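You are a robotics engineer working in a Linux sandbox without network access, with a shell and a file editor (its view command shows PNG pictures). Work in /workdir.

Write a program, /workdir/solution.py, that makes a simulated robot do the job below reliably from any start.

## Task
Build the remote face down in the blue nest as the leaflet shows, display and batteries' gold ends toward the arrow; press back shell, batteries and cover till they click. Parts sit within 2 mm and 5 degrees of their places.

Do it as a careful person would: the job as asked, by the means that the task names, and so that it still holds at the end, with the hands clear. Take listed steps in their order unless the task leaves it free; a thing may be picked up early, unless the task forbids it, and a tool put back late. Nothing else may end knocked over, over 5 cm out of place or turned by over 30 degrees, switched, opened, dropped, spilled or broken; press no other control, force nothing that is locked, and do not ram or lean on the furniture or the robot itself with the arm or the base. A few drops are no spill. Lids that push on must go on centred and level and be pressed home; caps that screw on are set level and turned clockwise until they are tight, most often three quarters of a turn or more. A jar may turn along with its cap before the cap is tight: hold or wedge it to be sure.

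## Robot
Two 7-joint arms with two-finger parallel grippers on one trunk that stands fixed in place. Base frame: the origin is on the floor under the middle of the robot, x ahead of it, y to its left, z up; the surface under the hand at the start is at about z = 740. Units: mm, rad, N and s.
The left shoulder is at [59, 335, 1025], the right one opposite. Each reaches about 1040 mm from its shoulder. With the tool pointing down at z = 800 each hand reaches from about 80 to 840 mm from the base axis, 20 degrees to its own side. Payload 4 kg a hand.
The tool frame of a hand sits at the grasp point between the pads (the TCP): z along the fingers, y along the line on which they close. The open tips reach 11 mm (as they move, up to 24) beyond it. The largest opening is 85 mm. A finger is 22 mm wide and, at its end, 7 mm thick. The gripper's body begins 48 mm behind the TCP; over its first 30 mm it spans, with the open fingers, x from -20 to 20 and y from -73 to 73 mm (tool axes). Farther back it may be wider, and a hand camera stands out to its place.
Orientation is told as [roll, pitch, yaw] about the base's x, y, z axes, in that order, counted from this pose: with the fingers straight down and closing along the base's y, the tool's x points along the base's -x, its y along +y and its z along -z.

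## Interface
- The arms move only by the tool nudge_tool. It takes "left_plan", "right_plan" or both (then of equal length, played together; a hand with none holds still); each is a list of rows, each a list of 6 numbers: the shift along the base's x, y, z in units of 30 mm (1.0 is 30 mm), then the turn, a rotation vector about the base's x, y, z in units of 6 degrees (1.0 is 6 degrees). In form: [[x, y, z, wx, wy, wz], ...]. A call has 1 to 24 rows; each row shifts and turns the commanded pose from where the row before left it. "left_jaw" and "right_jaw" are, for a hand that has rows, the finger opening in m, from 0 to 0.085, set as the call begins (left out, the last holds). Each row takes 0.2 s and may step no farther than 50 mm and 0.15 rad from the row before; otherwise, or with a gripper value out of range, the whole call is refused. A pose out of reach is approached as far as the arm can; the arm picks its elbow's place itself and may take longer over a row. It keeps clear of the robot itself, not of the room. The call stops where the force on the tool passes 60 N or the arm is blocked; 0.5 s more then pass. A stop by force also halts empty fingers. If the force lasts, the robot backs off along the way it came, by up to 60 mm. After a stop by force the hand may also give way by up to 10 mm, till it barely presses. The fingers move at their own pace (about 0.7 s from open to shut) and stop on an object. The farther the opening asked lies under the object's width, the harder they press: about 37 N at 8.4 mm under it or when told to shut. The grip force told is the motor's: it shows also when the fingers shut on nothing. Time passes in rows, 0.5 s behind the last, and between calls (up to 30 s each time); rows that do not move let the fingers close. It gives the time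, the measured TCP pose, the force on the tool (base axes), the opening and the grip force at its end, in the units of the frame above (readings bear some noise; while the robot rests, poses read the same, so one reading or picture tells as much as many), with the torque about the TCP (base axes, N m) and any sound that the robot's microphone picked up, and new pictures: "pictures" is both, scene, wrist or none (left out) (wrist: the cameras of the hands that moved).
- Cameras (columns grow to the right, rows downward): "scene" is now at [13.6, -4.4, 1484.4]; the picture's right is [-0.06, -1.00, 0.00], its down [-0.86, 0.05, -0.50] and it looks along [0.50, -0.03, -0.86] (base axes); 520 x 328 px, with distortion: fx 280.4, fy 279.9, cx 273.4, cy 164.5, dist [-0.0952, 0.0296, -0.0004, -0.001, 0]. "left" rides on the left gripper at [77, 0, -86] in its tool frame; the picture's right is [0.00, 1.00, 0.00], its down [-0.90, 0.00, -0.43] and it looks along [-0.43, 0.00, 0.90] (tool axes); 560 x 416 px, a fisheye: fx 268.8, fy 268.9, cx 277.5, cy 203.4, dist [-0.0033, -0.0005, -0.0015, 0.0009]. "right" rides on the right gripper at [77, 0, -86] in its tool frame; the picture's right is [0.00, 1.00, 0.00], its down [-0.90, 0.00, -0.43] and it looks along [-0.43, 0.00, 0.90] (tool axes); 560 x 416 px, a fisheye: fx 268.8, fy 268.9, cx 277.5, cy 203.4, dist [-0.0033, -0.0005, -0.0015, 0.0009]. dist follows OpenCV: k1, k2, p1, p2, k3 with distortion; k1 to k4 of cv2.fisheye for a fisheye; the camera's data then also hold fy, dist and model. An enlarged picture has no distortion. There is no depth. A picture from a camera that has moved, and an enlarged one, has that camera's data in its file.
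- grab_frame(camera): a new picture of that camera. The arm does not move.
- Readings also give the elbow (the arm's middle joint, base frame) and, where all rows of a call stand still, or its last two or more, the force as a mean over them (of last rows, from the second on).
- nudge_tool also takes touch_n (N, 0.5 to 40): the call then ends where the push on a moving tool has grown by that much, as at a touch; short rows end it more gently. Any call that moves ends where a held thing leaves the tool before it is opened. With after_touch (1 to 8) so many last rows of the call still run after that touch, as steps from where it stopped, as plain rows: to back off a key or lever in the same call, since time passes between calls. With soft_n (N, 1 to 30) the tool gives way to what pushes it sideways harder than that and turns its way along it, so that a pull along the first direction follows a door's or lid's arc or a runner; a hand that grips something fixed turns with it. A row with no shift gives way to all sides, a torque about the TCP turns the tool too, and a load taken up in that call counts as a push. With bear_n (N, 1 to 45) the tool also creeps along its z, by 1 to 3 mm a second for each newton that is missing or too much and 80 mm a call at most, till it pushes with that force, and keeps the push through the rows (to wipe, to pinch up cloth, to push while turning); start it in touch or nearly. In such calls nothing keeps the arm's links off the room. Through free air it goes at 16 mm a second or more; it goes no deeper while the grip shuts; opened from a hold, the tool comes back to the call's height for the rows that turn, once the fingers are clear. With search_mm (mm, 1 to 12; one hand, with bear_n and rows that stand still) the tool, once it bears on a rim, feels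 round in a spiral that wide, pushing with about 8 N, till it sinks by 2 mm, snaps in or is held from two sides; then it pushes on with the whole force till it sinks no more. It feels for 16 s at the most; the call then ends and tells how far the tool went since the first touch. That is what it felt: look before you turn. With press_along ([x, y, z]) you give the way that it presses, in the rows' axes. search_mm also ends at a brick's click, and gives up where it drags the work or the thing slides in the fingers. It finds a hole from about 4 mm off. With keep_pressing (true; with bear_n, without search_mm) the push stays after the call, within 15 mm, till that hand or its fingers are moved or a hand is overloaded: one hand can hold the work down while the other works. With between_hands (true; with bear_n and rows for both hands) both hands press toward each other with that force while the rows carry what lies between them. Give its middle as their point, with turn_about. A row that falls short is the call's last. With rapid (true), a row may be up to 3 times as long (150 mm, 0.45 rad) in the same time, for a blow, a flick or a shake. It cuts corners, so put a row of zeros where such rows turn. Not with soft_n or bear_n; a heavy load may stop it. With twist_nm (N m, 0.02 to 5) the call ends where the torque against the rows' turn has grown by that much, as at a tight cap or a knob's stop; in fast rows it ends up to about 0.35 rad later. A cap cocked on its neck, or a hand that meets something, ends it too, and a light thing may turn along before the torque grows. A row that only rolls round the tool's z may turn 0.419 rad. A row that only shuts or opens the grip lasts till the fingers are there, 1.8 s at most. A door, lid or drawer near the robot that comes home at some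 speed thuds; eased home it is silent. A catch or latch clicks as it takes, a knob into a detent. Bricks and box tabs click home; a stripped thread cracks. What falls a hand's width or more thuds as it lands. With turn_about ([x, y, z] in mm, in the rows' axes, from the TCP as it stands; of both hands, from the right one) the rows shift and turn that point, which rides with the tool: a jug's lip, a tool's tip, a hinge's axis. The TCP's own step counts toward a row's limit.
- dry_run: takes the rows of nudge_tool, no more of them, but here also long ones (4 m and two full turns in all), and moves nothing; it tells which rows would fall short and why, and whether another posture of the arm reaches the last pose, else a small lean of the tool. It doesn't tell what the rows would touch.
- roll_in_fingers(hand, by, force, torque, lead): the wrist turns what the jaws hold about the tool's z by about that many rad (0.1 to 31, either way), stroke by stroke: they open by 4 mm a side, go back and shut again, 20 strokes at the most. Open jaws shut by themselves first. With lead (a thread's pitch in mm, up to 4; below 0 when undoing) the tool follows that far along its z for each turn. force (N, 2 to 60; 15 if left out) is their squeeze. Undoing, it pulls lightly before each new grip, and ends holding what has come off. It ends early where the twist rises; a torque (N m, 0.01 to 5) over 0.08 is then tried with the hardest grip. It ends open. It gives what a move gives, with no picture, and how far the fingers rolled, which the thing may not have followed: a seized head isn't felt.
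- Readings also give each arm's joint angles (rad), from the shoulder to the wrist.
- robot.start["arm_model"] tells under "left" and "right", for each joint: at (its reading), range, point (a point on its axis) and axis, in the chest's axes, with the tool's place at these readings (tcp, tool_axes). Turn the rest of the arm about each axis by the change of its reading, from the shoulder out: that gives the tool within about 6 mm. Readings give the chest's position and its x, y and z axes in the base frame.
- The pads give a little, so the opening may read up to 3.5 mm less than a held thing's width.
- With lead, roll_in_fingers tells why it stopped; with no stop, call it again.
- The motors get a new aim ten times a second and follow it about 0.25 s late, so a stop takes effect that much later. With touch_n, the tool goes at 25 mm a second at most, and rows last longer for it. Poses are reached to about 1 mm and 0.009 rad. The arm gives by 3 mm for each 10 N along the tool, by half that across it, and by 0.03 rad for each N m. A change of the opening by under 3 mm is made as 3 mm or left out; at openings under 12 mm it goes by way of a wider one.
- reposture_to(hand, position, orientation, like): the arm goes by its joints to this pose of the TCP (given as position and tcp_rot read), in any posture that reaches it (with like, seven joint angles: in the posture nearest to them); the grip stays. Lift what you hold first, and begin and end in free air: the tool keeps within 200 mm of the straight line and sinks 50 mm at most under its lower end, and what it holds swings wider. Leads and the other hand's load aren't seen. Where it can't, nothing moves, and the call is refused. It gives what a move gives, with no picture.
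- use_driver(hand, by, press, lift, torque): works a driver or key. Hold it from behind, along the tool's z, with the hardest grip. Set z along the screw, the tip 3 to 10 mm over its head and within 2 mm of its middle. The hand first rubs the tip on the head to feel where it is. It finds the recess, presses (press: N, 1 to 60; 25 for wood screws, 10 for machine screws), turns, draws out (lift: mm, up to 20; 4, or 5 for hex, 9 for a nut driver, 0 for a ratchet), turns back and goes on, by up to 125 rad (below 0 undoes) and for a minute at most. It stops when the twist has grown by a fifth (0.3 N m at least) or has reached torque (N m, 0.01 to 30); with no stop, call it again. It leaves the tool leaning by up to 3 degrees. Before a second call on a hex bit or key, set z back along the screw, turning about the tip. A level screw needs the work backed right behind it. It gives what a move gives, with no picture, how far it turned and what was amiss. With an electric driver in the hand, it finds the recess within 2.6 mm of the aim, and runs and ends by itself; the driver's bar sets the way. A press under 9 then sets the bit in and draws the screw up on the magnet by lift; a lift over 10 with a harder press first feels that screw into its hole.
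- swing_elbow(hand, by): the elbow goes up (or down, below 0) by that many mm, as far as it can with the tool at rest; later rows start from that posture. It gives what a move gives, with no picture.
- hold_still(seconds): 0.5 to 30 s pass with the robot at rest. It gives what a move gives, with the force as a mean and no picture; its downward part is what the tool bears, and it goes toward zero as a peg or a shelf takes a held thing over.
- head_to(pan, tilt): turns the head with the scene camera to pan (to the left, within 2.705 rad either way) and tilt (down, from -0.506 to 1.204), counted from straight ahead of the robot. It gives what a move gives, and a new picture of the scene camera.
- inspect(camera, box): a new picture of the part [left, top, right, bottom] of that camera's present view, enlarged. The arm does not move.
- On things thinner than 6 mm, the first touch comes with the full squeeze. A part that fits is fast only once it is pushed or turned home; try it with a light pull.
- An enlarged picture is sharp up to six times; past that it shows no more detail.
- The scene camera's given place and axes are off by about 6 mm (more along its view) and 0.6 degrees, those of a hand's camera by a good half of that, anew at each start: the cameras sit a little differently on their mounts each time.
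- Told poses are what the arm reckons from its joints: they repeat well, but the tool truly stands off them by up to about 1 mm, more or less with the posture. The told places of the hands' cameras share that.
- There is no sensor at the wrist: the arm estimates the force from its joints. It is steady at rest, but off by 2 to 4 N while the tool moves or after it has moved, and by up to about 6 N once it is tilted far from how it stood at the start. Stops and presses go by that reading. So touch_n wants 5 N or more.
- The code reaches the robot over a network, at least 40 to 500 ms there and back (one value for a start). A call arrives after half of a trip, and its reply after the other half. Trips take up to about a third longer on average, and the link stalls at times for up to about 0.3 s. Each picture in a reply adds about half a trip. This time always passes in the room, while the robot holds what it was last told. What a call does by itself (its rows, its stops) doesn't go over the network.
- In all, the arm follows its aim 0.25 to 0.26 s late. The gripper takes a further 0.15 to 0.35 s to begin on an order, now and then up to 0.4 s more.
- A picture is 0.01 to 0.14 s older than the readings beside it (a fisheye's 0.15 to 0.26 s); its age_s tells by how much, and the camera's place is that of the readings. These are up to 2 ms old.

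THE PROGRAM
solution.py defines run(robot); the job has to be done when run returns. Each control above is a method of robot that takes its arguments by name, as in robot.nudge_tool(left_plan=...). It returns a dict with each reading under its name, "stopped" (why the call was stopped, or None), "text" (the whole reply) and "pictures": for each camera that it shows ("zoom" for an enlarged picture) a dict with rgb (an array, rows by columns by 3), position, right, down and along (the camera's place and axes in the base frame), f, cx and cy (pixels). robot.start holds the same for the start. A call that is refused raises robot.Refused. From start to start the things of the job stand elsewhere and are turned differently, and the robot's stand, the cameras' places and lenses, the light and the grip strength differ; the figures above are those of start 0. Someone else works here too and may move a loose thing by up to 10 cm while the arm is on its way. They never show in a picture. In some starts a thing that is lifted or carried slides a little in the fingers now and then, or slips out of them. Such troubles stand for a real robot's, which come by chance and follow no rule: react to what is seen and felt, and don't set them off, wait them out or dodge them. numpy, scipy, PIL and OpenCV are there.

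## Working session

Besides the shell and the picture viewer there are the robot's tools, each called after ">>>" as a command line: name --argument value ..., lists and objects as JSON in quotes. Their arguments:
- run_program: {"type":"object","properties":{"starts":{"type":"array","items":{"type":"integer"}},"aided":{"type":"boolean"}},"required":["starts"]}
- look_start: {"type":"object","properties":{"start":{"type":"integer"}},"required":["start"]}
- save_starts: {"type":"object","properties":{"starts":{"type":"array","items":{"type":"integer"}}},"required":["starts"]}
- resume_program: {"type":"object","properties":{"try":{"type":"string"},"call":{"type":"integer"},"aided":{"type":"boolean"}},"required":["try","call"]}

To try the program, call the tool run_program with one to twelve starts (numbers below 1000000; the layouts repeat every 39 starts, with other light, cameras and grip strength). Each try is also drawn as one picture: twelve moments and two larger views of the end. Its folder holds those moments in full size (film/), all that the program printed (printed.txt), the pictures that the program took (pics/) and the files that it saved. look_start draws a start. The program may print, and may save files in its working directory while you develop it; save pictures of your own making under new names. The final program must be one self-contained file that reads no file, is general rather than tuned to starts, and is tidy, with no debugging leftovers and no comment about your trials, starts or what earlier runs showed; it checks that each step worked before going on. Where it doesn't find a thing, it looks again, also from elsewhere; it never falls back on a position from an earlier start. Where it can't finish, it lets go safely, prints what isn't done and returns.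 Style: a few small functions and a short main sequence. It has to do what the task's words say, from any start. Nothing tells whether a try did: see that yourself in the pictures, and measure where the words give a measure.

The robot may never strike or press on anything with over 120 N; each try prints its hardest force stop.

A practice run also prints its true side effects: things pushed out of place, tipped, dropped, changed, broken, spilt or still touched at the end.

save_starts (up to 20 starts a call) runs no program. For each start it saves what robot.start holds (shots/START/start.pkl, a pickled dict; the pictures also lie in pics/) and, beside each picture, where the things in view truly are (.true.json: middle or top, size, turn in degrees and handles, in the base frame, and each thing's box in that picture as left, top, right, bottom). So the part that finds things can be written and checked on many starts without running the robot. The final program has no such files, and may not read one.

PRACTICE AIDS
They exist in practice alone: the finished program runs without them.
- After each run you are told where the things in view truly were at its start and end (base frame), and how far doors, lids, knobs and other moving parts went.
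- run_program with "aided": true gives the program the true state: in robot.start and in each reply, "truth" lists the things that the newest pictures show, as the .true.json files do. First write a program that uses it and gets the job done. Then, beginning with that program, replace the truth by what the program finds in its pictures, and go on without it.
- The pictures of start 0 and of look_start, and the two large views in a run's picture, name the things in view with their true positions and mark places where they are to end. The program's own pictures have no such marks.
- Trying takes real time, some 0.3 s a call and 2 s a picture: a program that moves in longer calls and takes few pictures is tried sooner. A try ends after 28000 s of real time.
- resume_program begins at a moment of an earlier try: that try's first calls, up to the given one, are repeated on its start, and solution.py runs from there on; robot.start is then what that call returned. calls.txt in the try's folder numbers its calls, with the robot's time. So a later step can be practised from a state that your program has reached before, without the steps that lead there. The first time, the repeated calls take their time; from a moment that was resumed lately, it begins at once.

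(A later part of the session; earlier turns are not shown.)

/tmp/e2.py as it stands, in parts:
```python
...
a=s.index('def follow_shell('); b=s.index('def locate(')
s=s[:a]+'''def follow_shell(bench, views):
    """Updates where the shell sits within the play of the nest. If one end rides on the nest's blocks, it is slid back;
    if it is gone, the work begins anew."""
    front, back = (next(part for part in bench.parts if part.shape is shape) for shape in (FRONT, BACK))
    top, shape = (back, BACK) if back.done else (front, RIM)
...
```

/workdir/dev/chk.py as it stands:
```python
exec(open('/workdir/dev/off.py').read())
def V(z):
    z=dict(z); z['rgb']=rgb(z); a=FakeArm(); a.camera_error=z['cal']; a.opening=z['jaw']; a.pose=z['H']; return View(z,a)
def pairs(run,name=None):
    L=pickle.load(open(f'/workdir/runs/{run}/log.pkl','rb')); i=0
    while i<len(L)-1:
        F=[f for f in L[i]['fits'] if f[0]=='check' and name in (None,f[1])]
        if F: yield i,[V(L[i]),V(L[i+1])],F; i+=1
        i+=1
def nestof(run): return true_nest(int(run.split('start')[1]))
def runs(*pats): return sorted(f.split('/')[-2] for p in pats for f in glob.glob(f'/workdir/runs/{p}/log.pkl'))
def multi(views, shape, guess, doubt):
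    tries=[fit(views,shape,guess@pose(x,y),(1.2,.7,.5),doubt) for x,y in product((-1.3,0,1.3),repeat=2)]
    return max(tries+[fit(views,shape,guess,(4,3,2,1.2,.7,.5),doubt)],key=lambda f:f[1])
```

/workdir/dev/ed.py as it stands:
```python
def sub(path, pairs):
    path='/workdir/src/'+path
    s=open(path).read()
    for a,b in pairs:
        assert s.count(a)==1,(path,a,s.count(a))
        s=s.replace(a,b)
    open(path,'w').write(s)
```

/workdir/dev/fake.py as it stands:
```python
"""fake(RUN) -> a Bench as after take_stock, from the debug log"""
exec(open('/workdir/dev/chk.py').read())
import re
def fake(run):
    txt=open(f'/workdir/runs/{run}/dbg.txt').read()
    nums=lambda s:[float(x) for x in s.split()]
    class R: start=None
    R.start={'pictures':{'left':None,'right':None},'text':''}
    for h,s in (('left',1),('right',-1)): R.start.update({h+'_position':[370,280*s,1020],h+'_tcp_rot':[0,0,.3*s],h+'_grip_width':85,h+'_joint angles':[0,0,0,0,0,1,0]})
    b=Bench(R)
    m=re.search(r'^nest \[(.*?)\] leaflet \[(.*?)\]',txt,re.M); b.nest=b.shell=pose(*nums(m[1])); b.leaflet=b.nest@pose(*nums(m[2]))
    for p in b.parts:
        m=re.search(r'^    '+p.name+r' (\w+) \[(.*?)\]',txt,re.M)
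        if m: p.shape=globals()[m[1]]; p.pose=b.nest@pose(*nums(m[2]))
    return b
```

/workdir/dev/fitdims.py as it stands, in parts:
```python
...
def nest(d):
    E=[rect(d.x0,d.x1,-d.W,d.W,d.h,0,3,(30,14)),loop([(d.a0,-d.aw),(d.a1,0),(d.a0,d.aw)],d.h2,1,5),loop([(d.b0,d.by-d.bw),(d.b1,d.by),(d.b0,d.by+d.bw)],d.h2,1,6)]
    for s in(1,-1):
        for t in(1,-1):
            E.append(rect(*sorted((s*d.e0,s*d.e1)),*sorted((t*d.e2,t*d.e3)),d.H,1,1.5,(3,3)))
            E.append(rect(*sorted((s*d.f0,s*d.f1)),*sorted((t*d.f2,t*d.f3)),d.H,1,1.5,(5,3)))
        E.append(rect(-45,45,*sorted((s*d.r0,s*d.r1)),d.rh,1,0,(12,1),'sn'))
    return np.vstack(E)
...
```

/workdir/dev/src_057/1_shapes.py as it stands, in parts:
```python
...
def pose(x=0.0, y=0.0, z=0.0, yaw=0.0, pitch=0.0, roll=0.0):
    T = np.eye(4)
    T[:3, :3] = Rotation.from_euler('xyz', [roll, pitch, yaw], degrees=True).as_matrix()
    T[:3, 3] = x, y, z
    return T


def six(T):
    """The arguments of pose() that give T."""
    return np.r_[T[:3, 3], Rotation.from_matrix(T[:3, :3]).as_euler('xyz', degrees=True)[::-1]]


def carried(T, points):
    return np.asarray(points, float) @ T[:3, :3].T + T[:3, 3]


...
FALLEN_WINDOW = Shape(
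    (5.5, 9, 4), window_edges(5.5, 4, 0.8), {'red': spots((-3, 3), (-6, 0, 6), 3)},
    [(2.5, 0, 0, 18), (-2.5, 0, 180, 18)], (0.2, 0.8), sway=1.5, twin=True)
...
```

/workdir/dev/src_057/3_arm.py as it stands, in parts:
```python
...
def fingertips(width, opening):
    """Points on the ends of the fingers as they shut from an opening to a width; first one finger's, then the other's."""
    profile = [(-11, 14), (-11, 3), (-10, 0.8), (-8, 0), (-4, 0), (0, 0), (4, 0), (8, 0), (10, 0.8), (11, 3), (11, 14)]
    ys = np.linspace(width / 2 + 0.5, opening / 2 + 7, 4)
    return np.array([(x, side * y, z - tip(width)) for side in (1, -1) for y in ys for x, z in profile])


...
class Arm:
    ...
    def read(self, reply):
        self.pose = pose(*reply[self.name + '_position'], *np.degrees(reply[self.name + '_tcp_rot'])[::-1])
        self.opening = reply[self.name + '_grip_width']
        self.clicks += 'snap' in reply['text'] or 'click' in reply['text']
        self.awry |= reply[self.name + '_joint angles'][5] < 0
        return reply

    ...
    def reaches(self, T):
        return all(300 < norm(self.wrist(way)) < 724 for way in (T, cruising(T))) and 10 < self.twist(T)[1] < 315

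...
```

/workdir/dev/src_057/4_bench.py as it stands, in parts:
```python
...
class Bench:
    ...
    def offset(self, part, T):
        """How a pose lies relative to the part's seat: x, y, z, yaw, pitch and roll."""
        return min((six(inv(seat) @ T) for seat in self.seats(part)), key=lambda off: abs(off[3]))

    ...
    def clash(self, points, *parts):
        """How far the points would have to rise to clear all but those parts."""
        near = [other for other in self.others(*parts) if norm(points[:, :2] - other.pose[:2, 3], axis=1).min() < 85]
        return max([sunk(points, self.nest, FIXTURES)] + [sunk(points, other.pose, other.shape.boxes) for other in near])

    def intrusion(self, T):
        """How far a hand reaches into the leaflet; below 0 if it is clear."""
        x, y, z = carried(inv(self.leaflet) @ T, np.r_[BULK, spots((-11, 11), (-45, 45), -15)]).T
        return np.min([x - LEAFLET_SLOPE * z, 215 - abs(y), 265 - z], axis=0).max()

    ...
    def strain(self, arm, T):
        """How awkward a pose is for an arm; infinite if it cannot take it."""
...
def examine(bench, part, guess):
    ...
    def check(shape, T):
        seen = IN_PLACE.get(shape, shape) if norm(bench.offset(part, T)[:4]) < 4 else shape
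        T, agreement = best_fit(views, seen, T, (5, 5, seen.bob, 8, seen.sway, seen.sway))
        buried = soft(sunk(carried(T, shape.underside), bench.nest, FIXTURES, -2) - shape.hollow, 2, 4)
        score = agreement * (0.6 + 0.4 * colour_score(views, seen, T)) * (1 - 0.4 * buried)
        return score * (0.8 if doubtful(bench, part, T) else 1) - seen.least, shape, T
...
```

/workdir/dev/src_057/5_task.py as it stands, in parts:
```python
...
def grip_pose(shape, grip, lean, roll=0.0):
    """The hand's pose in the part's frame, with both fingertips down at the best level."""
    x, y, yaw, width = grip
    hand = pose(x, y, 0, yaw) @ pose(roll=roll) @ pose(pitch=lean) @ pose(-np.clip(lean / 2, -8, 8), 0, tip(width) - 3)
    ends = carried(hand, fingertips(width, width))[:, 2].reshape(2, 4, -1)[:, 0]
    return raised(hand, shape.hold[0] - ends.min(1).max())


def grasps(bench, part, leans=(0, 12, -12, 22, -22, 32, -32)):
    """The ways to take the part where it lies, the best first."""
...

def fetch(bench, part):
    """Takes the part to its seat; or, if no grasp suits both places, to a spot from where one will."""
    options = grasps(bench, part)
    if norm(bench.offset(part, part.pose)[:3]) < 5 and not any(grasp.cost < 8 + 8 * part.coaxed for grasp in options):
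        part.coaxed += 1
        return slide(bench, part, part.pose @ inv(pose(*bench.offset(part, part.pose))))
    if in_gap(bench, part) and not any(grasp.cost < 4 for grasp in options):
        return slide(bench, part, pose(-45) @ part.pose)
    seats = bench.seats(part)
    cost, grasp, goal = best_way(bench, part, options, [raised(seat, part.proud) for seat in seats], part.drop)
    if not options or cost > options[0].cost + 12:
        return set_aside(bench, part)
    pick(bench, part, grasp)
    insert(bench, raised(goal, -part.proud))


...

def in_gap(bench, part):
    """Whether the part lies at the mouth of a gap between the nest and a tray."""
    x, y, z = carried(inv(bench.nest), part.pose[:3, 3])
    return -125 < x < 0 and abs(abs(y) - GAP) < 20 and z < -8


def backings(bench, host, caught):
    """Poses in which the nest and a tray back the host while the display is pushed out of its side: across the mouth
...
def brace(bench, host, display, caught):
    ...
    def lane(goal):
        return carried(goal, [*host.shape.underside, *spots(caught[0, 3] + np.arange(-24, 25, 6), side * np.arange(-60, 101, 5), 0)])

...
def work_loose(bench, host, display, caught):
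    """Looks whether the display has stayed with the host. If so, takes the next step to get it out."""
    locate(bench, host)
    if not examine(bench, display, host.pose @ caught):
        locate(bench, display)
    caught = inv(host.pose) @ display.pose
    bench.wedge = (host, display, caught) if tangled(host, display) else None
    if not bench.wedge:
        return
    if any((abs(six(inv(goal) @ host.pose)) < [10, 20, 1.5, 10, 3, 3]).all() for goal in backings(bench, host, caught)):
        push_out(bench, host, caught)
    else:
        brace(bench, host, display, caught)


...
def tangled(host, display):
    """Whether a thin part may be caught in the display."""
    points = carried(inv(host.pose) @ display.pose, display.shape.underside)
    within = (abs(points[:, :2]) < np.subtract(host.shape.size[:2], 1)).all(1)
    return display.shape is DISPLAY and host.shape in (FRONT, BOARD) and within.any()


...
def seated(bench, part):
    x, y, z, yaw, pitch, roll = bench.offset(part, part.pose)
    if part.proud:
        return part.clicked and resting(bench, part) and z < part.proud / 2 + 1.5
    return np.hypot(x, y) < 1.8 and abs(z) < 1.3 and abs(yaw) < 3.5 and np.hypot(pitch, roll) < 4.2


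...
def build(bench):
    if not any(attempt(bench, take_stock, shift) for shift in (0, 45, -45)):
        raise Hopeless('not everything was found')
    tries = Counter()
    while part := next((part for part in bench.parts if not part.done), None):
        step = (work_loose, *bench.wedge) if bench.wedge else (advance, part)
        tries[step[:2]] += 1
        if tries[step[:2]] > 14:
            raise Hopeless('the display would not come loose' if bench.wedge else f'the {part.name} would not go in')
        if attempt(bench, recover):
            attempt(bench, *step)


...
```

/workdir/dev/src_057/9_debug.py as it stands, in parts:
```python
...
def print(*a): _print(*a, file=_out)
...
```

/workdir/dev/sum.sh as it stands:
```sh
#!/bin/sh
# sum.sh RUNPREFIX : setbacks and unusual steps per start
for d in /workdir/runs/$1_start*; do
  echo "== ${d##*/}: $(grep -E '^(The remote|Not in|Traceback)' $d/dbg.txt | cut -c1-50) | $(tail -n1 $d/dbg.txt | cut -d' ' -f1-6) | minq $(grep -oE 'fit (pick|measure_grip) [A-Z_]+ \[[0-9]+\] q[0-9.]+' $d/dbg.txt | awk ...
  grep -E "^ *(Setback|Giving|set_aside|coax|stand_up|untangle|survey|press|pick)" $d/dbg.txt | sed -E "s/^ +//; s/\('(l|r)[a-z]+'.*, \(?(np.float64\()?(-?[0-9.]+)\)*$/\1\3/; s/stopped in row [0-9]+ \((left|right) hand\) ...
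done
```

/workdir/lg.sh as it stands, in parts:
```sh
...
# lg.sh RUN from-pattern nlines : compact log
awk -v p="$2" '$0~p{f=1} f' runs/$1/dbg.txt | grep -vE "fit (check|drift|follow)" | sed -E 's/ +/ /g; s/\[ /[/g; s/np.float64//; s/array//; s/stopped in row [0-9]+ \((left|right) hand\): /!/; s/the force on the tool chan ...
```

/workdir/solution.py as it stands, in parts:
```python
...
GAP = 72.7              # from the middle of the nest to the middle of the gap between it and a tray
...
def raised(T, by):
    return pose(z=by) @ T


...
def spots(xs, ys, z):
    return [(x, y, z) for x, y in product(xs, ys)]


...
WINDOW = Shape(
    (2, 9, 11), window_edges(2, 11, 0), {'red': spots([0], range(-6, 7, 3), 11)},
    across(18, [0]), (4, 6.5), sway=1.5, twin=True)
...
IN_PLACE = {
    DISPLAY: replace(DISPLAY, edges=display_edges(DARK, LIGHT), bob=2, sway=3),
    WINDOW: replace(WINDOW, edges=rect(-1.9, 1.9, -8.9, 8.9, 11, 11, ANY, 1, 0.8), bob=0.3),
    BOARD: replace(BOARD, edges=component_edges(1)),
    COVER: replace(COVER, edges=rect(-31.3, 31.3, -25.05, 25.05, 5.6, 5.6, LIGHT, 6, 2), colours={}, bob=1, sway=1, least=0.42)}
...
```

```bash
cd /workdir && sed -n '155,202p' runs/057_start86/dbg.txt | sed -E 's/ +/ /g; s/\[ /[/g; s/stopped in row [0-9]+ \((left|right) hand\): /!/; s/the force on the tool changed.*/touch/' | cut -c1-150; cat > /tmp/t.py <<'E'
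exec(open('/workdir/dev/fake.py').read())
b=fake('057_start86'); p=b.parts[3]; p.pose=b.nest@pose(102.4,-1.3,-12.3,.9)
print(b.intrusion(p.pose@pose(z=28)))
for yaw in (0,180):
  for lean in (0,12,-12,22,-22,32,-32,42,-42):
    h=p.pose@grip_pose(p.shape,(0,0,yaw,18),lean)
    print(yaw,lean,round(b.intrusion(h),1),[(a.reaches(h), round(b.strain(a,h),1)) for a in b.arms], round(b.clash(carried(h,fingertips(18,24)),p),1))
E
python /tmp/t.py
```

```text
pick infrared window ('right', array([-1.4, 0. , 29.5, 180. , -12. , 0. ]), 18, np.float64(0.2))
 fit pick WINDOW [66] q0.99 [-0.6 -274.2 -8. 166.2 -0.7 0.9] d [-0. -0.5 -0. -0. 0. 0. ]
 mv r t483 [1.5 -274.1 20.7 -13.7 -11.3 -1.2] miss [0.2 0.1 -0.1] F [2.0, -2.0, 0.6] w 23.6 0.0 
 mv r t485 [1.5 -274.1 20.8 -13.7 -11.3 -1.1] miss F [1.6, -1.7, 0.6] w 17.9 18.4 
insert 
 fit measure_grip WINDOW [67] q0.87 [73.1 0.2 27.8 -179.6 0.2 -0. ] d [-0.4 -0. -0. 0.1 0. 0. ]
 fit measure_grip WINDOW [67] q0.92 [73.4 0.2 27.5 179.9 0.7 -0. ] d [-0.7 0. -0.3 -0.4 0.5 -0. ]
 fit drift NEST [67] q0.99 [-0. 0.4 -0.3 0. 0. 0. ] d [-0. 0.4 -0.3 0. 0. 0. ]
 fit measure_grip WINDOW [68] q0.73 [72.9 0.1 13. -179.8 -0.1 -0. ] d [-0.2 -0. -0. 0.1 0. 0. ]
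 fit measure_grip WINDOW [68] q0.81 [73.1 0.1 12.8 179.5 0.4 -0. ] d [-0.4 0. -0.2 -0.6 0.4 -0. ]
 fit drift NEST [68] q0.89 [0.3 0.4 -0.3 -0. 0. 0. ] d [0.3 0.4 -0.3 -0. 0. 0. ]
 mv r t497 [74.1 1.2 30.4 -0.1 -12. -0.3] miss [0.3 0.4 1.9] F [0.6, -0.5, 3.2] w 17.9 17.9 
 mv r t499 [74.2 1. 28.4 -0.7 -11.9 -0.3] miss F [0.5, -0.6, -0.4] w 23.2 0.0 
locate infrared window 
 fit drift NEST [69, 70] q0.96 [-0.3 0.4 0.1 0. 0. -0. ] d [-0.3 0.4 0.1 0. 0. -0. ]
 fit follow_shell RIM [69, 70] q0.95 [-0.1 0.5 -0.2 0.1 0.1 -0. ] d [-0. -0.1 -0.3 0. 0. 0. ]
 fit follow_shell RIM [69, 70] q0.95 [-0.1 0.4 -0.3 0.1 0.1 0. ] d [0.1 -0. -2.1 -0. -1.4 0. ]
 fit follow_shell RIM [69, 70] q0.95 [-0.1 0.4 -0.3 0.1 0.1 0. ] d [-0.1 -0. -2.1 -0. 1.5 0. ]
 fit check WINDOW [69, 70] q0.69 [72.5 1. 1.5 178.4 0.9 0.2] d [0.2 -0.4 -0.1 -1.6 0.9 0.2]
 fit check WINDOW [69, 70] q0.55 [73. 0.6 0.3 179.2 0.3 0.8] d [5.2 -1.5 6.8 -0.1 0.2 0.3]
 fit check FALLEN_WINDOW [69, 70] q0.52 [81.4 -0. -1.3 0.2 -0. 0.8] d [0.2 -0. -0.3 -0.6 -0. 0.3]
 fit check WINDOW [69, 70] q0.70 [73.1 0.8 0.4 -0.8 -0.7 -0.2] d [-0.1 0.4 0.2 -1.6 -0.1 -0.2]
 fit check FALLEN_WINDOW [69, 70] q0.47 [69.4 1. 7.4 178.2 0.3 1. ] d [0.3 0. 0.5 0.8 0.1 0.4]
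 fit drift NEST [69, 70] q0.96 [-0.3 0.4 0.1 0. 0. -0. ] d [-0.3 0.4 0.1 0. 0. -0. ]
 => infrared window WINDOW [73.4 0.4 0.4 -0.8 -0.7 -0.2] off [0.9 0.2 -1.6 -0.8 -0.7 -0.2]
pick infrared window ('left', array([1.4, -0. , 30.1, 0. , -12. , 0. ]), 18, np.float64(0.8))
 fit pick WINDOW [71] q0.72 [74. 0.2 0.4 -0.8 -0.7 -0.2] d [0.7 -0.2 0. -0. 0. 0. ]
 mv l t522 [75.5 0.6 29.7 -0.6 -12.9 -0.3] miss [0.4 0.3 -0.1] F [3.9, 0.7, 1.0] w 23.9 0.1 
 mv l t525 [74.9 0.1 29.7 -0.8 -12.5 -0.3] miss F [1.6, 0.1, 2.2] w 17.9 18.5 
insert 
 fit measure_grip WINDOW [72] q0.88 [72.7 0.9 28.6 -0.2 -0.3 0.1] d [0.6 0. -0. 0.1 -0. -0. ]
 fit measure_grip WINDOW [72] q0.96 [73. 0.9 28.3 -0.2 -0.8 0.1] d [0.9 -0. -0.3 0.1 -0.6 -0. ]
 fit drift NEST [72] q0.97 [0.2 -0.8 -0.7 0.1 0. 0. ] d [0.2 -0.8 -0.7 0.1 0. 0. ]
 fit measure_grip WINDOW [73] q0.68 [72.7 -0.1 12.2 0.2 0.2 0.1] d [0.5 -0. -0. -0.1 -0. 0. ]
 fit measure_grip WINDOW [73] q0.73 [73. -0.1 12. -1.2 -0.2 0.1] d [0.8 -0. -0.2 -1.5 -0.4 0. ]
 fit drift NEST [73] q0.86 [0.5 -0.6 -0.4 0.1 0. 0. ] d [0.5 -0.6 -0.4 0.1 0. 0. ]
 mv l t535 [73.7 -0.1 31.8 0.2 -12.1 -0.1] miss [0.6 0.2 2.9] F [2.1, 2.7, 2.5] w 17.9 18.4 
 mv l t537 [73. -0.5 30.1 -0.2 -11.9 -0.2] miss F [3.3, -0.3, 2.8] w 23.2 0.1 
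locate infrared window 
 fit drift NEST [74, 75] q0.95 [0.5 -0.3 -0.1 0. 0.1 0. ] d [0.5 -0.3 -0.1 0. 0.1 0. ]
 fit follow_shell RIM [74, 75] q1.00 [0.7 -0.1 -0.1 0.3 0.1 0. ] d [0.1 0.1 -0. 0.1 0. 0. ]
 fit check WINDOW [74, 75] q0.68 [73.4 -2.7 1.5 0.6 -0.3 0. ] d [0.5 -2.4 -0.1 0.4 -0.3 0. ]
 fit check WINDOW [74, 75] q0.50 [102.9 -1.5 -12.6 0.9 0.4 0.7] d [0.1 -0. -0.1 0. 0. -0. ]
 fit check WINDOW [74, 75] q0.44 [86.4 -2.7 2.4 21. -0.8 2.6] d [0.6 -0. -1.8 -1.9 -0.5 1.2]
 fit check FALLEN_WINDOW [74, 75] q0.46 [99.6 -1.5 -5.8 1.3 0.1 0.6] d [-0.4 0.1 0.4 -2.8 -0.1 0.1]
 fit check WINDOW [74, 75] q0.33 [102.6 -3. -4.7 27.3 0. 0.5] d [0.5 -0. -0.4 -0.4 -0. 0. ]
 fit drift NEST [74, 75] q0.95 [0.5 -0.3 -0.1 0. 0.1 0. ] d [0.5 -0.3 -0.1 0. 0.1 0. ]
 => infrared window WINDOW [102.4 -1.3 -12.3 0.9 0.3 0.7] off [29.9 -1.9 -14.3 0.7 0.3 0.7]
-5.6629341055151805
0 0 -5.9 [(False, inf), (False, inf)] 6.3
0 12 -9.0 [(False, inf), (False, inf)] 7.8
0 -12 -3.6 [(np.True_, inf), (False, inf)] -3.7
0 22 11.3 [(False, inf), (False, inf)] 6.3
0 -22 -5.0 [(np.True_, inf), (np.True_, inf)] -3.7
0 32 37.7 [(False, inf), (False, inf)] 1.7
0 -32 -8.8 [(np.True_, inf), (np.True_, inf)] -3.7
0 42 50.1 [(False, inf), (False, inf)] 0.2
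0 -42 -12.6 [(np.True_, inf), (np.True_, inf)] -2.8
180 0 34.7 [(False, inf), (False, inf)] 6.3
180 12 9.8 [(np.True_, inf), (False, inf)] -3.7
180 -12 54.8 [(False, inf), (False, inf)] 7.8
180 22 -5.0 [(np.True_, inf), (np.True_, inf)] -3.7
180 -22 61.4 [(False, inf), (False, inf)] 6.3
180 32 -8.8 [(np.True_, inf), (np.True_, inf)] -3.7
180 -32 81.8 [(False, inf), (False, inf)] 1.7
180 42 -12.6 [(np.True_, inf), (np.True_, np.float64(6.5))] -2.8
180 -42 102.8 [(False, inf), (False, inf)] 0.2
```

```bash
cd /workdir
cat > /tmp/t.py <<'E'
exec(open('/workdir/dev/fake.py').read())
seen=set()
for r in runs('03[89]_*','04[01]_*','057_*','052_*'):
    lay=int(r.split('start')[1])%39
    if lay in seen: continue
    try: b=fake(r)
    except Exception as e: continue
    seen.add(lay)
    out=[]
    for p in b.parts:
        if p.pose is None: continue
        if p.shape is not FALLEN_WINDOW:
            g=grasps(b,p); c=g[0].cost if g else 99
            if c>3:
                x,y,z=six(inv(b.nest)@p.pose)[:3]
                way=np.vstack([carried(pose(-s)@p.pose,p.shape.underside*[.8,.8,1]) for s in (15,30,45)])
                out.append(f'{p.name.split()[0]} c{c:.0f} ({x:.0f},{y:.0f},{z:.0f}) way {b.clash(way,p):.1f}')
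        p.pose=None
    print(lay,'; '.join(out))
E
python /tmp/t.py
```

```text
10 
12 
25 
4 
5 
6 
9 
13 
15 
17 front c22 (96,131,-7) way 11.0
18 
19 
20 
21 
24 
27 
28 infrared c6 (63,-274,-8) way 0.3
29 
31 front c18 (-21,83,-6) way 0.9
33 
34 infrared c22 (36,-286,-8) way 0.2
1 
26 front c5 (-175,48,-13) way 1.5
35 
36 
37 
38 
0 
11 front c8 (-202,4,-13) way 2.1; display c32 (47,214,-0) way 3.0
14 display c13 (49,215,-0) way 12.1
16 
23 front c44 (-148,1,-12) way 2.3; display c18 (51,216,-1) way 4.3
7 keypad c4 (14,-73,-8) way 5.4; infrared c17 (66,-300,-9) way 8.8
8 
32 
```

```bash
cd /workdir && grep -vE "fit (check|drift|follow)|unfold|locate" runs/057_start101/dbg.txt | sed -E 's/ +/ /g; s/\[ /[/g; s/np.float64//; s/array//; s/stopped in row [0-9]+ \((left|right) hand\): /!/; s/the force on the tool changed.*/touch/; s/ w [0-9.]+ [0-9.]+//' | cut -c1-135 | sed -n '4,32p'; dev/sum.sh 057 900
```

```text
nest [624.85 -39.54 752. 0.38 0. 0. ] leaflet [127.3 56.3 -10.5 2.6 0. 0. ] [([1.06, 2.3 , -2.31, -0.18, 0.21, 0.1 ]), array([-2.73, -1
 front shell FRONT [-148.4 1.7 -12.9 84.6 -0. -3.5]
 display DISPLAY [51.3 215.3 0.2 -0.7 0.4 -1.2]
 keypad KEYPAD [100.9 397.7 -12.6 81.8 -0.7 1.3]
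 infrared window WINDOW [-20.7 -250.7 -6.6 22.2 1.1 -2.4]
 circuit board BOARD [66.1 258.9 0.4 75.8 0.5 0.9]
 back shell BACK [-219.9 -367.9 -12.7 162.1 1.6 0.1]
 first battery BATTERY [-49.1 -216.3 4.5 0.6 -0.9 -0. ]
 second battery BATTERY [-48.9 -290.8 4.4 -1.2 -0.2 -0. ]
 battery cover COVER [-15.2 27.8 1.4 116.1 5.5 8.6]
 => front shell FRONT [-148.3 2.4 -12.3 84.7 -0. -1.4] 
 => battery cover COVER [-15.5 27.2 0.2 116.4 5.1 3.2] 
set_aside battery cover 
 pick battery cover ('right', ([0. , 0. , 21.6, -0. , 0. , -0. ]), 50.1, (0.0))
 fit pick COVER [22] q0.99 [-15.3 26.8 0.3 116.3 5.1 3.2] d [-0.5 0. 0. -0.1 -0. -0. ]
 mv r t147 [-14.7 29. 20.2 116. 4.9 3.6] miss [0.4 0. -0.8] F [-0.7, -0.1, 0.6] 
 mv r t149 [-14.7 29. 21.4 116. 4.9 3.5] miss F [-1.0, 0.2, -1.0] 
 mv r t163 [-234.3 40.7 9.7 -0.4 -0.6 0.3] miss [0.6 -0.3 3.4] F [-0.3, -0.5, 0.5] !touch
 mv r t165 [-234.5 40.5 9.7 -0.4 -0.1 0.3] miss F [-0.7, -0.2, -0.2] 
 => front shell FRONT [-148.2 2.3 -12.7 84.7 0.3 0.5] 
pick front shell ('right', ([-36. , 0. , 21.8, -0. , 0. , 0. ]), 50.6, (4.7))
 fit pick FRONT [25] q0.95 [-148.7 2.2 -12.6 84.7 0.2 0.5] d [-0.2 0.5 0. 0. -0.1 -0. ]
 mv r t187 [-151.8 -33.4 8.2 84.5 0.1 0.5] miss [0. 0.3 -0.4] F [-1.2, 0.6, 0.2] 
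 mv r t189 [-151.9 -33.3 9.2 85.1 0.1 0.5] miss F [-1.4, -0.3, 2.6] 
insert 
 fit measure_grip FRONT [26] q0.95 [0.1 0.2 26. 0.2 -0. -0.3] d [0.3 0.3 -0.1 0.4 -0.2 -0.2]
 fit measure_grip FRONT [26] q0.96 [0.2 0.2 25.8 0.2 -0.1 -0.5] d [0.4 0.3 -0.2 0.4 -0.2 -0.4]
 fit measure_grip FRONT [27] q0.97 [-0.3 1.2 10.5 0.2 0.1 0. ] d [0.2 0.2 -0. 0. 0.1 -0.1]
 fit measure_grip FRONT [27] q0.97 [-0.2 1.2 10.4 0.2 0.1 -0. ] d [0.3 0.2 -0. 0. 0.1 -0.2]
== 057_start101: The remote is built. | cpu 88 MB 432 pictures 121 | minq q0.59 measure_grip WINDOW
set_aside(battery) battery:r0.0 front:r4.7 untangle(circuit) set_aside(circuit) circuit:l-0.1 set_aside(circuit) circuit:l-0.1 set_aside(circuit) circuit:l0.1 display:l0.2 keypad:l2.1 infrared:r-0.3 circuit:l0.1 back:r-0.3 press(back) first:r0.2 press(first) second:r0.1 press(second) battery:r2.2 press(battery) 

== 057_start110: The remote is built. | cpu 82 MB 431 pictures 142 | minq q0.35 measure_grip BOARD
untangle(front) set_aside(front) front:l-0.0 set_aside(keypad) keypad:l0.4 set_aside(front) front:l3.6 <left !the held thing left the tool> set_aside(front) front:l0.3 set_aside(front) front:l54.9 set_aside(front) front:l0.6 set_aside(front) front:l1.2 set_aside(front) front:l0.6 <the grip on the front shell missed> front:l213.5 <left !the held thing left the tool> front:l170.5 display:l0.2 keypad:l-0.1 infrared:l0.5 circuit:l-0.1 back:l0.1 press(back) first:r0.6 press(first) second:r0.4 press(second) battery:r0.4 press(battery) 

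== 057_start78: Not in place: front shell, display, keypad, infrar | cpu 68 MB 431 pictures 85 | minq q0.84 pick FRONT
untangle(front) set_aside(front) front:l-0.2 <left !the held thing left the tool> set_aside(front) front:l-0.2 set_aside(front) front:r0.0 set_aside(front) front:r-0.0 set_aside(front) front:l0.3 set_aside(front) front:l3.7 <the grip on the front shell missed> set_aside(front) front:l4.2 Giving up: the display would not come loose 

== 057_start85: Not in place: front shell, display, keypad, infrar | cpu 190 MB 810 pictures 327 | minq q0.82 pick FRONT
untangle(front) set_aside(front) front:l-0.2 set_aside(battery) battery:l0.8 set_aside(front) front:r0.0 survey survey <the display was not found> survey survey <the display was not found> survey survey <the display was not found> survey survey <the display was not found> survey survey <the display was not found> survey survey <the display was not found> survey survey <the display was not found> survey survey <the display was not found> survey survey <the display was not found> Giving up: the display would not come loose 

== 057_start86: Not in place: infrared window, circuit board, back | cpu 72 MB 429 pictures 98 | minq q0.68 measure_grip WINDOW
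front:l-0.2 untangle(circuit) set_aside(circuit) circuit:l-0.0 set_aside(back) back:r0.1 set_aside(circuit) circuit:l0.1 display:l0.4 keypad:l-0.2 infrared:r0.2 infrared:l0.8 set_aside(infrared) <there is no way to move the infrared window aside> set_aside(infrared) <there is no way to move the infrared window aside> set_aside(infrared) <there is no way to move the infrared window aside> set_aside(infrared) <there is no way to move the infrared window aside> set_aside(infrared) <there is no way to move the infrared window aside> set_aside(infrared) <there is no way to move the infrared window aside> set_aside(infrared) <there is no way to move the infrared window aside> set_aside(infrared) <there is no way to move the infrared window aside> set_aside(infrared) <there is no way to move the infrared window aside> set_aside(infrared) <there is no way to move the infrared window aside> set_a

== 057_start92: The remote is built. | cpu 108 MB 491 pictures 162 | minq q0.03 pick KEYPAD
set_aside(battery) battery:l-0.1 front:l3.2 untangle(circuit) set_aside(circuit) circuit:l-0.2 <left !the held thing left the tool> set_aside(keypad) keypad:l-0.2 set_aside(circuit) circuit:l-0.0 survey set_aside(circuit) circuit:l0.1 set_aside(circuit) circuit:l0.0 display:l0.7 keypad:l-0.1 <the keypad has moved> keypad:l-0.2 infrared:l2.3 circuit:l0.1 back:l0.2 press(back) first:r1.3 press(first) second:r0.7 press(second) battery:l0.1 press(battery) 

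== 057_start94: The remote is built. | cpu 81 MB 416 pictures 134 | minq q0.12 pick BOARD
untangle(front) set_aside(front) front:l0.7 set_aside(front) front:l0.6 set_aside(keypad) keypad:l-0.1 front:l3.3 set_aside(display) display:l-0.2 display:l0.3 keypad:l0.0 infrared:l0.7 circuit:l-0.3 <the circuit board has moved> circuit:l-0.3 back:l0.2 press(back) first:l0.6 press(first) second:r0.3 press(second) battery:r7.0 press(battery) 
```

```bash
cd /workdir && cat > /tmp/e.py <<'E'
exec(open('dev/ed.py').read())
sub('5_task.py',[
('''    if in_gap(bench, part) and not any(grasp.cost < 4 for grasp in options):
''','''    if not any(grasp.cost < 5 for grasp in options) and can_slide_out(bench, part):
'''),
('''def in_gap(bench, part):
    """Whether the part lies at the mouth of a gap between the nest and a tray."""
    x, y, z = carried(inv(bench.nest), part.pose[:3, 3])
    return -125 < x < 0 and abs(abs(y) - GAP) < 20 and z < -8


''',''),
('''def fetch(bench, part):
''','''def can_slide_out(bench, part):
    """Whether the part lies flat on the table among the fixtures, with a free way toward the robot."""
    x, _, z = carried(inv(bench.nest), part.pose[:3, 3])
    way = np.vstack([carried(pose(-shift) @ part.pose, 0.8 * part.shape.underside) for shift in (15, 30, 45)])
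    return x > -150 and z < -8 and part.shape is not WINDOW and bench.clash(way, part) < 2.5


def fetch(bench, part):
'''),
('side * np.arange(-60, 101, 5)','side * np.arange(-60, 151, 5)'),
('''    bench.wedge = (host, display, caught) if tangled(host, display) else None
''','''    bench.wedge = (host, display, caught) if tangled(host, display) and caught[2, 3] > -3.5 else None
'''),
('abs(z) < 1.3 and','-2.5 < z < 1.3 and'),
('''        if tries[step[:2]] > 14:''','''        if tries[step[:2]] > (30 if bench.wedge else 14):'''),
])
sub('4_bench.py',[
('''        seen = IN_PLACE.get(shape, shape) if norm(bench.offset(part, T)[:4]) < 4 else shape
''','''        off = bench.offset(part, T)
        seen, T = (IN_PLACE.get(shape, shape), raised(T, max(0, -off[2]))) if norm(off[:4]) < 4 else (shape, T)
'''),
('spots((-11, 11), (-45, 45), -15)]','spots((-4, 4), (-45, 45), -15)]'),
])
E
python /tmp/e.py && ./build.sh debug && python -m pyflakes solution.py 2>/dev/null | head; cat > /tmp/t.py <<'E'
exec(open('/workdir/dev/fake.py').read())
b=fake('057_start86'); p=b.parts[3]; p.pose=b.nest@pose(102.4,-1.3,-12.3,.9)
print([(g.arm.name,six(g.hand).round(),round(g.cost,1)) for g in grasps(b,p)[:4]])
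b=fake('057_start110'); p=b.parts[0]; p.pose=b.nest@pose(-129,102.5,-12.1,-91); b.parts[1].pose=b.nest@pose(-70,72,-12); b.parts[2].pose=None
print(round(grasps(b,p)[0].cost,1), can_slide_out(b,p), can_slide_out(b,b.parts[1]))
E
python /tmp/t.py
```

```text
1563 solution.py
[('left', array([ -1.,  -0.,  30., 180.,  22.,   0.]), np.float64(6.5)), ('left', array([ -1.,  -0.,  30.,   0., -22.,  -0.]), np.float64(6.5)), ('right', array([ -1.,  -0.,  30., 180.,  22.,   0.]), np.float64(6.7)), ('right', array([ -1.,  -0.,  30.,   0., -22.,  -0.]), np.float64(6.7))]
0.4 True False
```

>>> run_program --starts '[117,124,125,89,69,74,77]'

```text
start 117: the program ran to its end; ended at 2296 s after 807 calls; force stops 0; side effects: none; picture: runs/058_start117/film.png
truly, at the start (base frame, mm): front shell middle [703.0, 242.0, 757.0], turned 122.0 degrees; rubber keypad middle [466.0, 88.0, 743.0], turned 180.0 degrees; display middle [725.0, 275.0, 754.0], turned -90.0 degrees; circuit board middle [653.0, 429.0, 750.0], turned -125.0 degrees; infrared window middle [676.0, -205.0, 749.0], turned -86.0 degrees; back shell middle [674.0, -80.0, 753.0], turned -85.0 degrees; small battery middle [627.0, -156.0, 757.0], turned -90.0 degrees; small battery middle [627.0, -231.0, 757.0], turned -90.0 degrees; battery cover middle [702.0, -355.0, 743.0], turned 117.0 degrees
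truly, at the end (base frame, mm): front shell middle [675.0, 60.0, 756.0], turned -90.0 degrees; rubber keypad middle [662.0, 60.0, 754.0], turned -90.0 degrees; circuit board middle [674.0, 59.0, 763.0], turned -90.0 degrees; back shell middle [675.0, 60.0, 765.0], turned -90.0 degrees; small battery middle [629.0, 72.0, 766.0], turned -90.0 degrees; small battery middle [629.0, 48.0, 766.0], turned -90.0 degrees; battery cover middle [630.0, 60.0, 770.0], turned -90.0 degrees
The remote is built.

start 124: the program ran to its end; ended at 1498 s after 494 calls; force stops 0; side effects: none; picture: runs/058_start124/film.png
truly, at the start (base frame, mm): front shell middle [657.0, 246.0, 756.0], turned 174.0 degrees; rubber keypad middle [639.0, -13.0, 747.0], turned -95.0 degrees; display middle [675.0, 275.0, 754.0], turned -90.0 degrees; circuit board middle [688.0, 465.0, 746.0], turned 60.0 degrees; infrared window middle [691.0, -240.0, 749.0], turned -60.0 degrees; back shell middle [410.0, -185.0, 749.0], turned 173.0 degrees; small battery middle [577.0, -156.0, 757.0], turned -90.0 degrees; small battery middle [577.0, -231.0, 757.0], turned -90.0 degrees; battery cover middle [460.0, 72.0, 743.0], turned 9.0 degrees; leaflet middle [884.0, -68.0, 873.0], turned -103.0 degrees
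truly, at the end (base frame, mm): front shell middle [625.0, 60.0, 756.0], turned -90.0 degrees; rubber keypad middle [612.0, 59.0, 754.0], turned -90.0 degrees; display middle [670.0, 59.0, 755.0], turned -90.0 degrees; circuit board middle [624.0, 59.0, 763.0], turned -90.0 degrees; back shell middle [625.0, 60.0, 765.0], turned -90.0 degrees; small battery middle [579.0, 72.0, 766.0], turned -91.0 degrees; small battery middle [579.0, 48.0, 766.0], turned -91.0 degrees; battery cover middle [580.0, 60.0, 770.0], turned 90.0 degrees
The remote is built.

start 125: the program ran to its end; ended at 842 s after 384 calls; force stops 0; side effects: none; picture: runs/058_start125/film.png
truly, at the start (base frame, mm): front shell middle [625.0, 195.0, 756.0], turned -90.0 degrees; rubber keypad middle [412.0, 161.0, 743.0], turned -94.0 degrees; display middle [675.0, 276.0, 757.0], turned -90.0 degrees; circuit board middle [642.0, 306.0, 755.0], turned 90.0 degrees; infrared window middle [624.0, -214.0, 749.0], turned -104.0 degrees; back shell middle [568.0, -58.0, 753.0], turned 79.0 degrees; small battery middle [577.0, -156.0, 757.0], turned -90.0 degrees; small battery middle [577.0, -231.0, 757.0], turned -90.0 degrees; battery cover middle [787.0, -265.0, 743.0], turned 73.0 degrees; leaflet middle [879.0, 190.0, 873.0], turned -100.0 degrees
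truly, at the end (base frame, mm): front shell middle [625.0, 60.0, 756.0], turned -90.0 degrees; rubber keypad middle [613.0, 60.0, 754.0], turned -90.0 degrees; display middle [671.0, 60.0, 755.0], turned -90.0 degrees; circuit board middle [624.0, 61.0, 763.0], turned -90.0 degrees; infrared window middle [698.0, 60.0, 759.0], turned -90.0 degrees; back shell middle [625.0, 60.0, 765.0], turned -90.0 degrees; small battery middle [579.0, 49.0, 766.0], turned -91.0 degrees; small battery middle [579.0, 73.0, 766.0], turned -91.0 degrees; battery cover middle [580.0, 60.0, 770.0], turned 90.0 degrees
The remote is built.

start 89: the program ran to its end; ended at 1126 s after 493 calls; force stops 0; side effects: none; picture: runs/058_start89/film.png
truly, at the start (base frame, mm): front shell middle [422.0, 64.0, 744.0], turned -56.0 degrees; rubber keypad middle [534.0, 259.0, 750.0], turned -180.0 degrees; display middle [675.0, 275.0, 754.0], turned -90.0 degrees; circuit board middle [668.0, 295.0, 759.0], turned 39.0 degrees; infrared window middle [640.0, -240.0, 749.0], turned -87.0 degrees; back shell middle [538.0, -74.0, 753.0], turned 67.0 degrees; small battery middle [577.0, -156.0, 757.0], turned -90.0 degrees; small battery middle [577.0, -231.0, 757.0], turned -90.0 degrees; battery cover middle [642.0, 57.0, 755.0], turned -29.0 degrees
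truly, at the end (base frame, mm): front shell middle [625.0, 60.0, 756.0], turned -90.0 degrees; rubber keypad middle [612.0, 60.0, 754.0], turned -90.0 degrees; display middle [671.0, 62.0, 755.0], turned -93.0 degrees; circuit board middle [624.0, 60.0, 764.0], turned -90.0 degrees; infrared window middle [698.0, 61.0, 759.0], turned 90.0 degrees; back shell middle [625.0, 60.0, 765.0], turned -90.0 degrees; small battery middle [579.0, 72.0, 766.0], turned -91.0 degrees; small battery middle [579.0, 48.0, 766.0], turned -90.0 degrees; battery cover middle [580.0, 60.0, 770.0], turned 90.0 degrees
The remote is built.

start 69: the program ran to its end; ended at 803 s after 411 calls; force stops 0; side effects: none; picture: runs/058_start69/film.png
truly, at the start (base frame, mm): front shell middle [480.0, 250.0, 746.0], turned 148.0 degrees; rubber keypad middle [456.0, 21.0, 743.0], turned 54.0 degrees; display middle [675.0, 275.0, 754.0], turned -90.0 degrees; circuit board middle [615.0, 432.0, 752.0], turned 12.0 degrees; infrared window middle [624.0, -225.0, 749.0], turned -109.0 degrees; back shell middle [625.0, -75.0, 753.0], turned -90.0 degrees; small battery middle [577.0, -156.0, 757.0], turned -90.0 degrees; small battery middle [577.0, -231.0, 757.0], turned -90.0 degrees; battery cover middle [503.0, -163.0, 745.0], turned 24.0 degrees; leaflet middle [854.0, 161.0, 873.0], turned -100.0 degrees
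truly, at the end (base frame, mm): front shell middle [625.0, 60.0, 756.0], turned -90.0 degrees; rubber keypad middle [611.0, 60.0, 754.0], turned -90.0 degrees; display middle [667.0, 58.0, 756.0], turned -80.0 degrees; circuit board middle [622.0, 61.0, 766.0], turned -90.0 degrees; infrared window middle [697.0, 61.0, 759.0], turned -89.0 degrees; back shell middle [625.0, -75.0, 753.0], turned -90.0 degrees; small battery middle [577.0, -156.0, 757.0], turned -90.0 degrees; small battery middle [577.0, -231.0, 757.0], turned -90.0 degrees; battery cover middle [503.0, -163.0, 745.0], turned 24.0 degrees
Not in place: circuit board, back shell, first battery, seco

start 74: the program ran to its end; ended at 642 s after 324 calls; force stops 0; side effects: none; picture: runs/058_start74/film.png
truly, at the start (base frame, mm): front shell middle [628.0, 268.0, 756.0], turned 136.0 degrees; rubber keypad middle [433.0, 185.0, 743.0], turned 115.0 degrees; display middle [675.0, 375.0, 754.0], turned -90.0 degrees; circuit board middle [690.0, 469.0, 756.0], turned -143.0 degrees; infrared window middle [569.0, -99.0, 749.0], turned -96.0 degrees; back shell middle [564.0, 10.0, 753.0], turned -79.0 degrees; small battery middle [577.0, -56.0, 757.0], turned -90.0 degrees; small battery middle [577.0, -131.0, 757.0], turned -90.0 degrees; battery cover middle [708.0, -258.0, 743.0], turned 21.0 degrees
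truly, at the end (base frame, mm): front shell middle [625.0, 160.0, 756.0], turned -90.0 degrees; rubber keypad middle [612.0, 160.0, 754.0], turned -90.0 degrees; display middle [671.0, 160.0, 755.0], turned -90.0 degrees; circuit board middle [624.0, 160.0, 764.0], turned -90.0 degrees; infrared window middle [697.0, 160.0, 759.0], turned -90.0 degrees; back shell middle [625.0, 160.0, 765.0], turned -90.0 degrees; small battery middle [579.0, 172.0, 766.0], turned -89.0 degrees; small battery middle [579.0, 148.0, 766.0], turned -91.0 degrees; battery cover middle [580.0, 160.0, 770.0], turned -90.0 degrees
The remote is built.

start 77: the program ran to its end; ended at 732 s after 313 calls; force stops 0; side effects: none; picture: runs/058_start77/film.png
truly, at the start (base frame, mm): front shell middle [476.0, 164.0, 744.0], turned -3.0 degrees; rubber keypad middle [563.0, 126.0, 748.0], turned 109.0 degrees; display middle [673.0, 275.0, 754.0], turned -89.0 degrees; circuit board middle [712.0, 397.0, 754.0], turned 143.0 degrees; infrared window middle [645.0, -236.0, 749.0], turned -105.0 degrees; back shell middle [539.0, -15.0, 751.0], turned -102.0 degrees; small battery middle [577.0, -156.0, 757.0], turned -90.0 degrees; small battery middle [577.0, -231.0, 757.0], turned -90.0 degrees; battery cover middle [417.0, -150.0, 743.0], turned 124.0 degrees; leaflet middle [847.0, -39.0, 873.0], turned -91.0 degrees
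truly, at the end (base frame, mm): front shell middle [625.0, 60.0, 756.0], turned -90.0 degrees; rubber keypad middle [612.0, 61.0, 754.0], turned -90.0 degrees; display middle [671.0, 61.0, 755.0], turned -90.0 degrees; circuit board middle [625.0, 61.0, 763.0], turned -90.0 degrees; infrared window middle [698.0, 60.0, 759.0], turned -90.0 degrees; back shell middle [625.0, 60.0, 765.0], turned -90.0 degrees; small battery middle [579.0, 48.0, 766.0], turned -91.0 degrees; small battery middle [579.0, 72.0, 766.0], turned -89.0 degrees; battery cover middle [580.0, 60.0, 770.0], turned -90.0 degrees
The remote is built.
```

```bash
cd /workdir; dev/sum.sh 058 1100
```

```text
== 058_start117: The remote is built. | cpu 148 MB 498 pictures 226 | minq q0.09 pick FRONT
untangle(front) set_aside(front) front:l0.7 set_aside(front) front:r-0.0 set_aside(front) front:r2.7 set_aside(front) front:r-0.0 set_aside(front) front:r0.3 <the front shell has moved> set_aside(front) front:r0.3 <the front shell has moved> set_aside(front) front:r1.4 <the front shell has moved> set_aside(front) front:r1.8 <the front shell has moved> untangle(front) set_aside(front) front:r3.7 <the front shell has moved> set_aside(front) front:r4.0 set_aside(front) front:r4.2 <the front shell has moved> set_aside(keypad) keypad:l-0.1 set_aside(front) front:r5.4 <right !the held thing left the tool> front:l4.0 display:r0.6 keypad:l0.0 infrared:r1.4 circuit:l-0.3 circuit:l0.1 back:r0.5 press(back) first:r0.3 press(first) second:r0.2 press(second) battery:r-0.4 <right !the held thing left the tool> battery:l0.1 <the battery cover cannot be set in as it is held> set_aside(battery) battery:l2.5 press(battery) 

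== 058_start124: The remote is built. | cpu 69 MB 429 pictures 127 | minq q0.41 measure_grip COVER
untangle(front) set_aside(front) front:l-0.2 set_aside(battery) battery:l-0.0 set_aside(front) front:l-0.0 front:l0.5 set_aside(display) display:l0.2 display:l0.3 keypad:r2.4 infrared:r17.7 circuit:l-0.4 back:r-0.0 press(back) first:r0.3 press(first) second:r0.2 press(second) battery:l7.0 press(battery) 

== 058_start125: The remote is built. | cpu 56 MB 427 pictures 114 | minq q0.70 measure_grip BATTERY
front:l-0.2 untangle(circuit) set_aside(circuit) circuit:l-0.0 set_aside(back) back:r0.1 set_aside(circuit) circuit:r0.1 display:l0.4 keypad:l-0.2 infrared:r0.3 circuit:l0.2 back:r0.0 press(back) first:r0.2 press(first) second:r0.3 press(second) battery:r1.2 press(battery) 

== 058_start69: Not in place: circuit board, back shell, first bat | cpu 54 MB 428 pictures 116 | minq q0.64 measure_grip WINDOW
front:l-0.2 display:l0.1 keypad:l-0.0 infrared:r0.2 circuit:l-0.3 circuit:l0.1 circuit:l0.1 circuit:l0.1 circuit:l0.1 circuit:l0.1 circuit:l0.1 circuit:l0.1 circuit:l0.1 circuit:l0.1 circuit:l0.1 circuit:l0.1 circuit:l0.1 circuit:l0.1 Giving up: the circuit board would not go in 

== 058_start74: The remote is built. | cpu 48 MB 428 pictures 95 | minq q0.60 measure_grip WINDOW
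front:l-0.3 display:l-0.0 keypad:l-0.2 infrared:l0.1 circuit:l-0.0 back:l0.1 press(back) first:l0.5 press(first) second:l0.6 press(second) battery:r-0.3 <the battery cover cannot be set in as it is held> set_aside(battery) battery:l0.0 press(battery) 

== 058_start77: The remote is built. | cpu 47 MB 424 pictures 94 | minq q0.62 measure_grip COVER
set_aside(keypad) keypad:l0.0 front:l0.6 display:l0.1 keypad:l0.0 infrared:r0.2 circuit:l-0.2 back:l0.8 press(back) first:r0.2 press(first) second:r0.3 press(second) battery:r0.1 press(battery) 

== 058_start89: The remote is built. | cpu 86 MB 441 pictures 139 | minq q0.50 measure_grip WINDOW
set_aside(battery) battery:r0.1 front:l1.3 untangle(circuit) set_aside(circuit) circuit:l-0.2 set_aside(circuit) circuit:l0.0 display:l1.8 keypad:l0.4 infrared:r0.2 circuit:l0.0 back:r0.1 press(back) first:r0.3 press(first) second:r0.2 press(second) battery:r0.2 <right !the held thing left the tool> battery:l74.7 <the grip on the battery cover missed> battery:l1.9 battery:l1.3 press(battery) 
```

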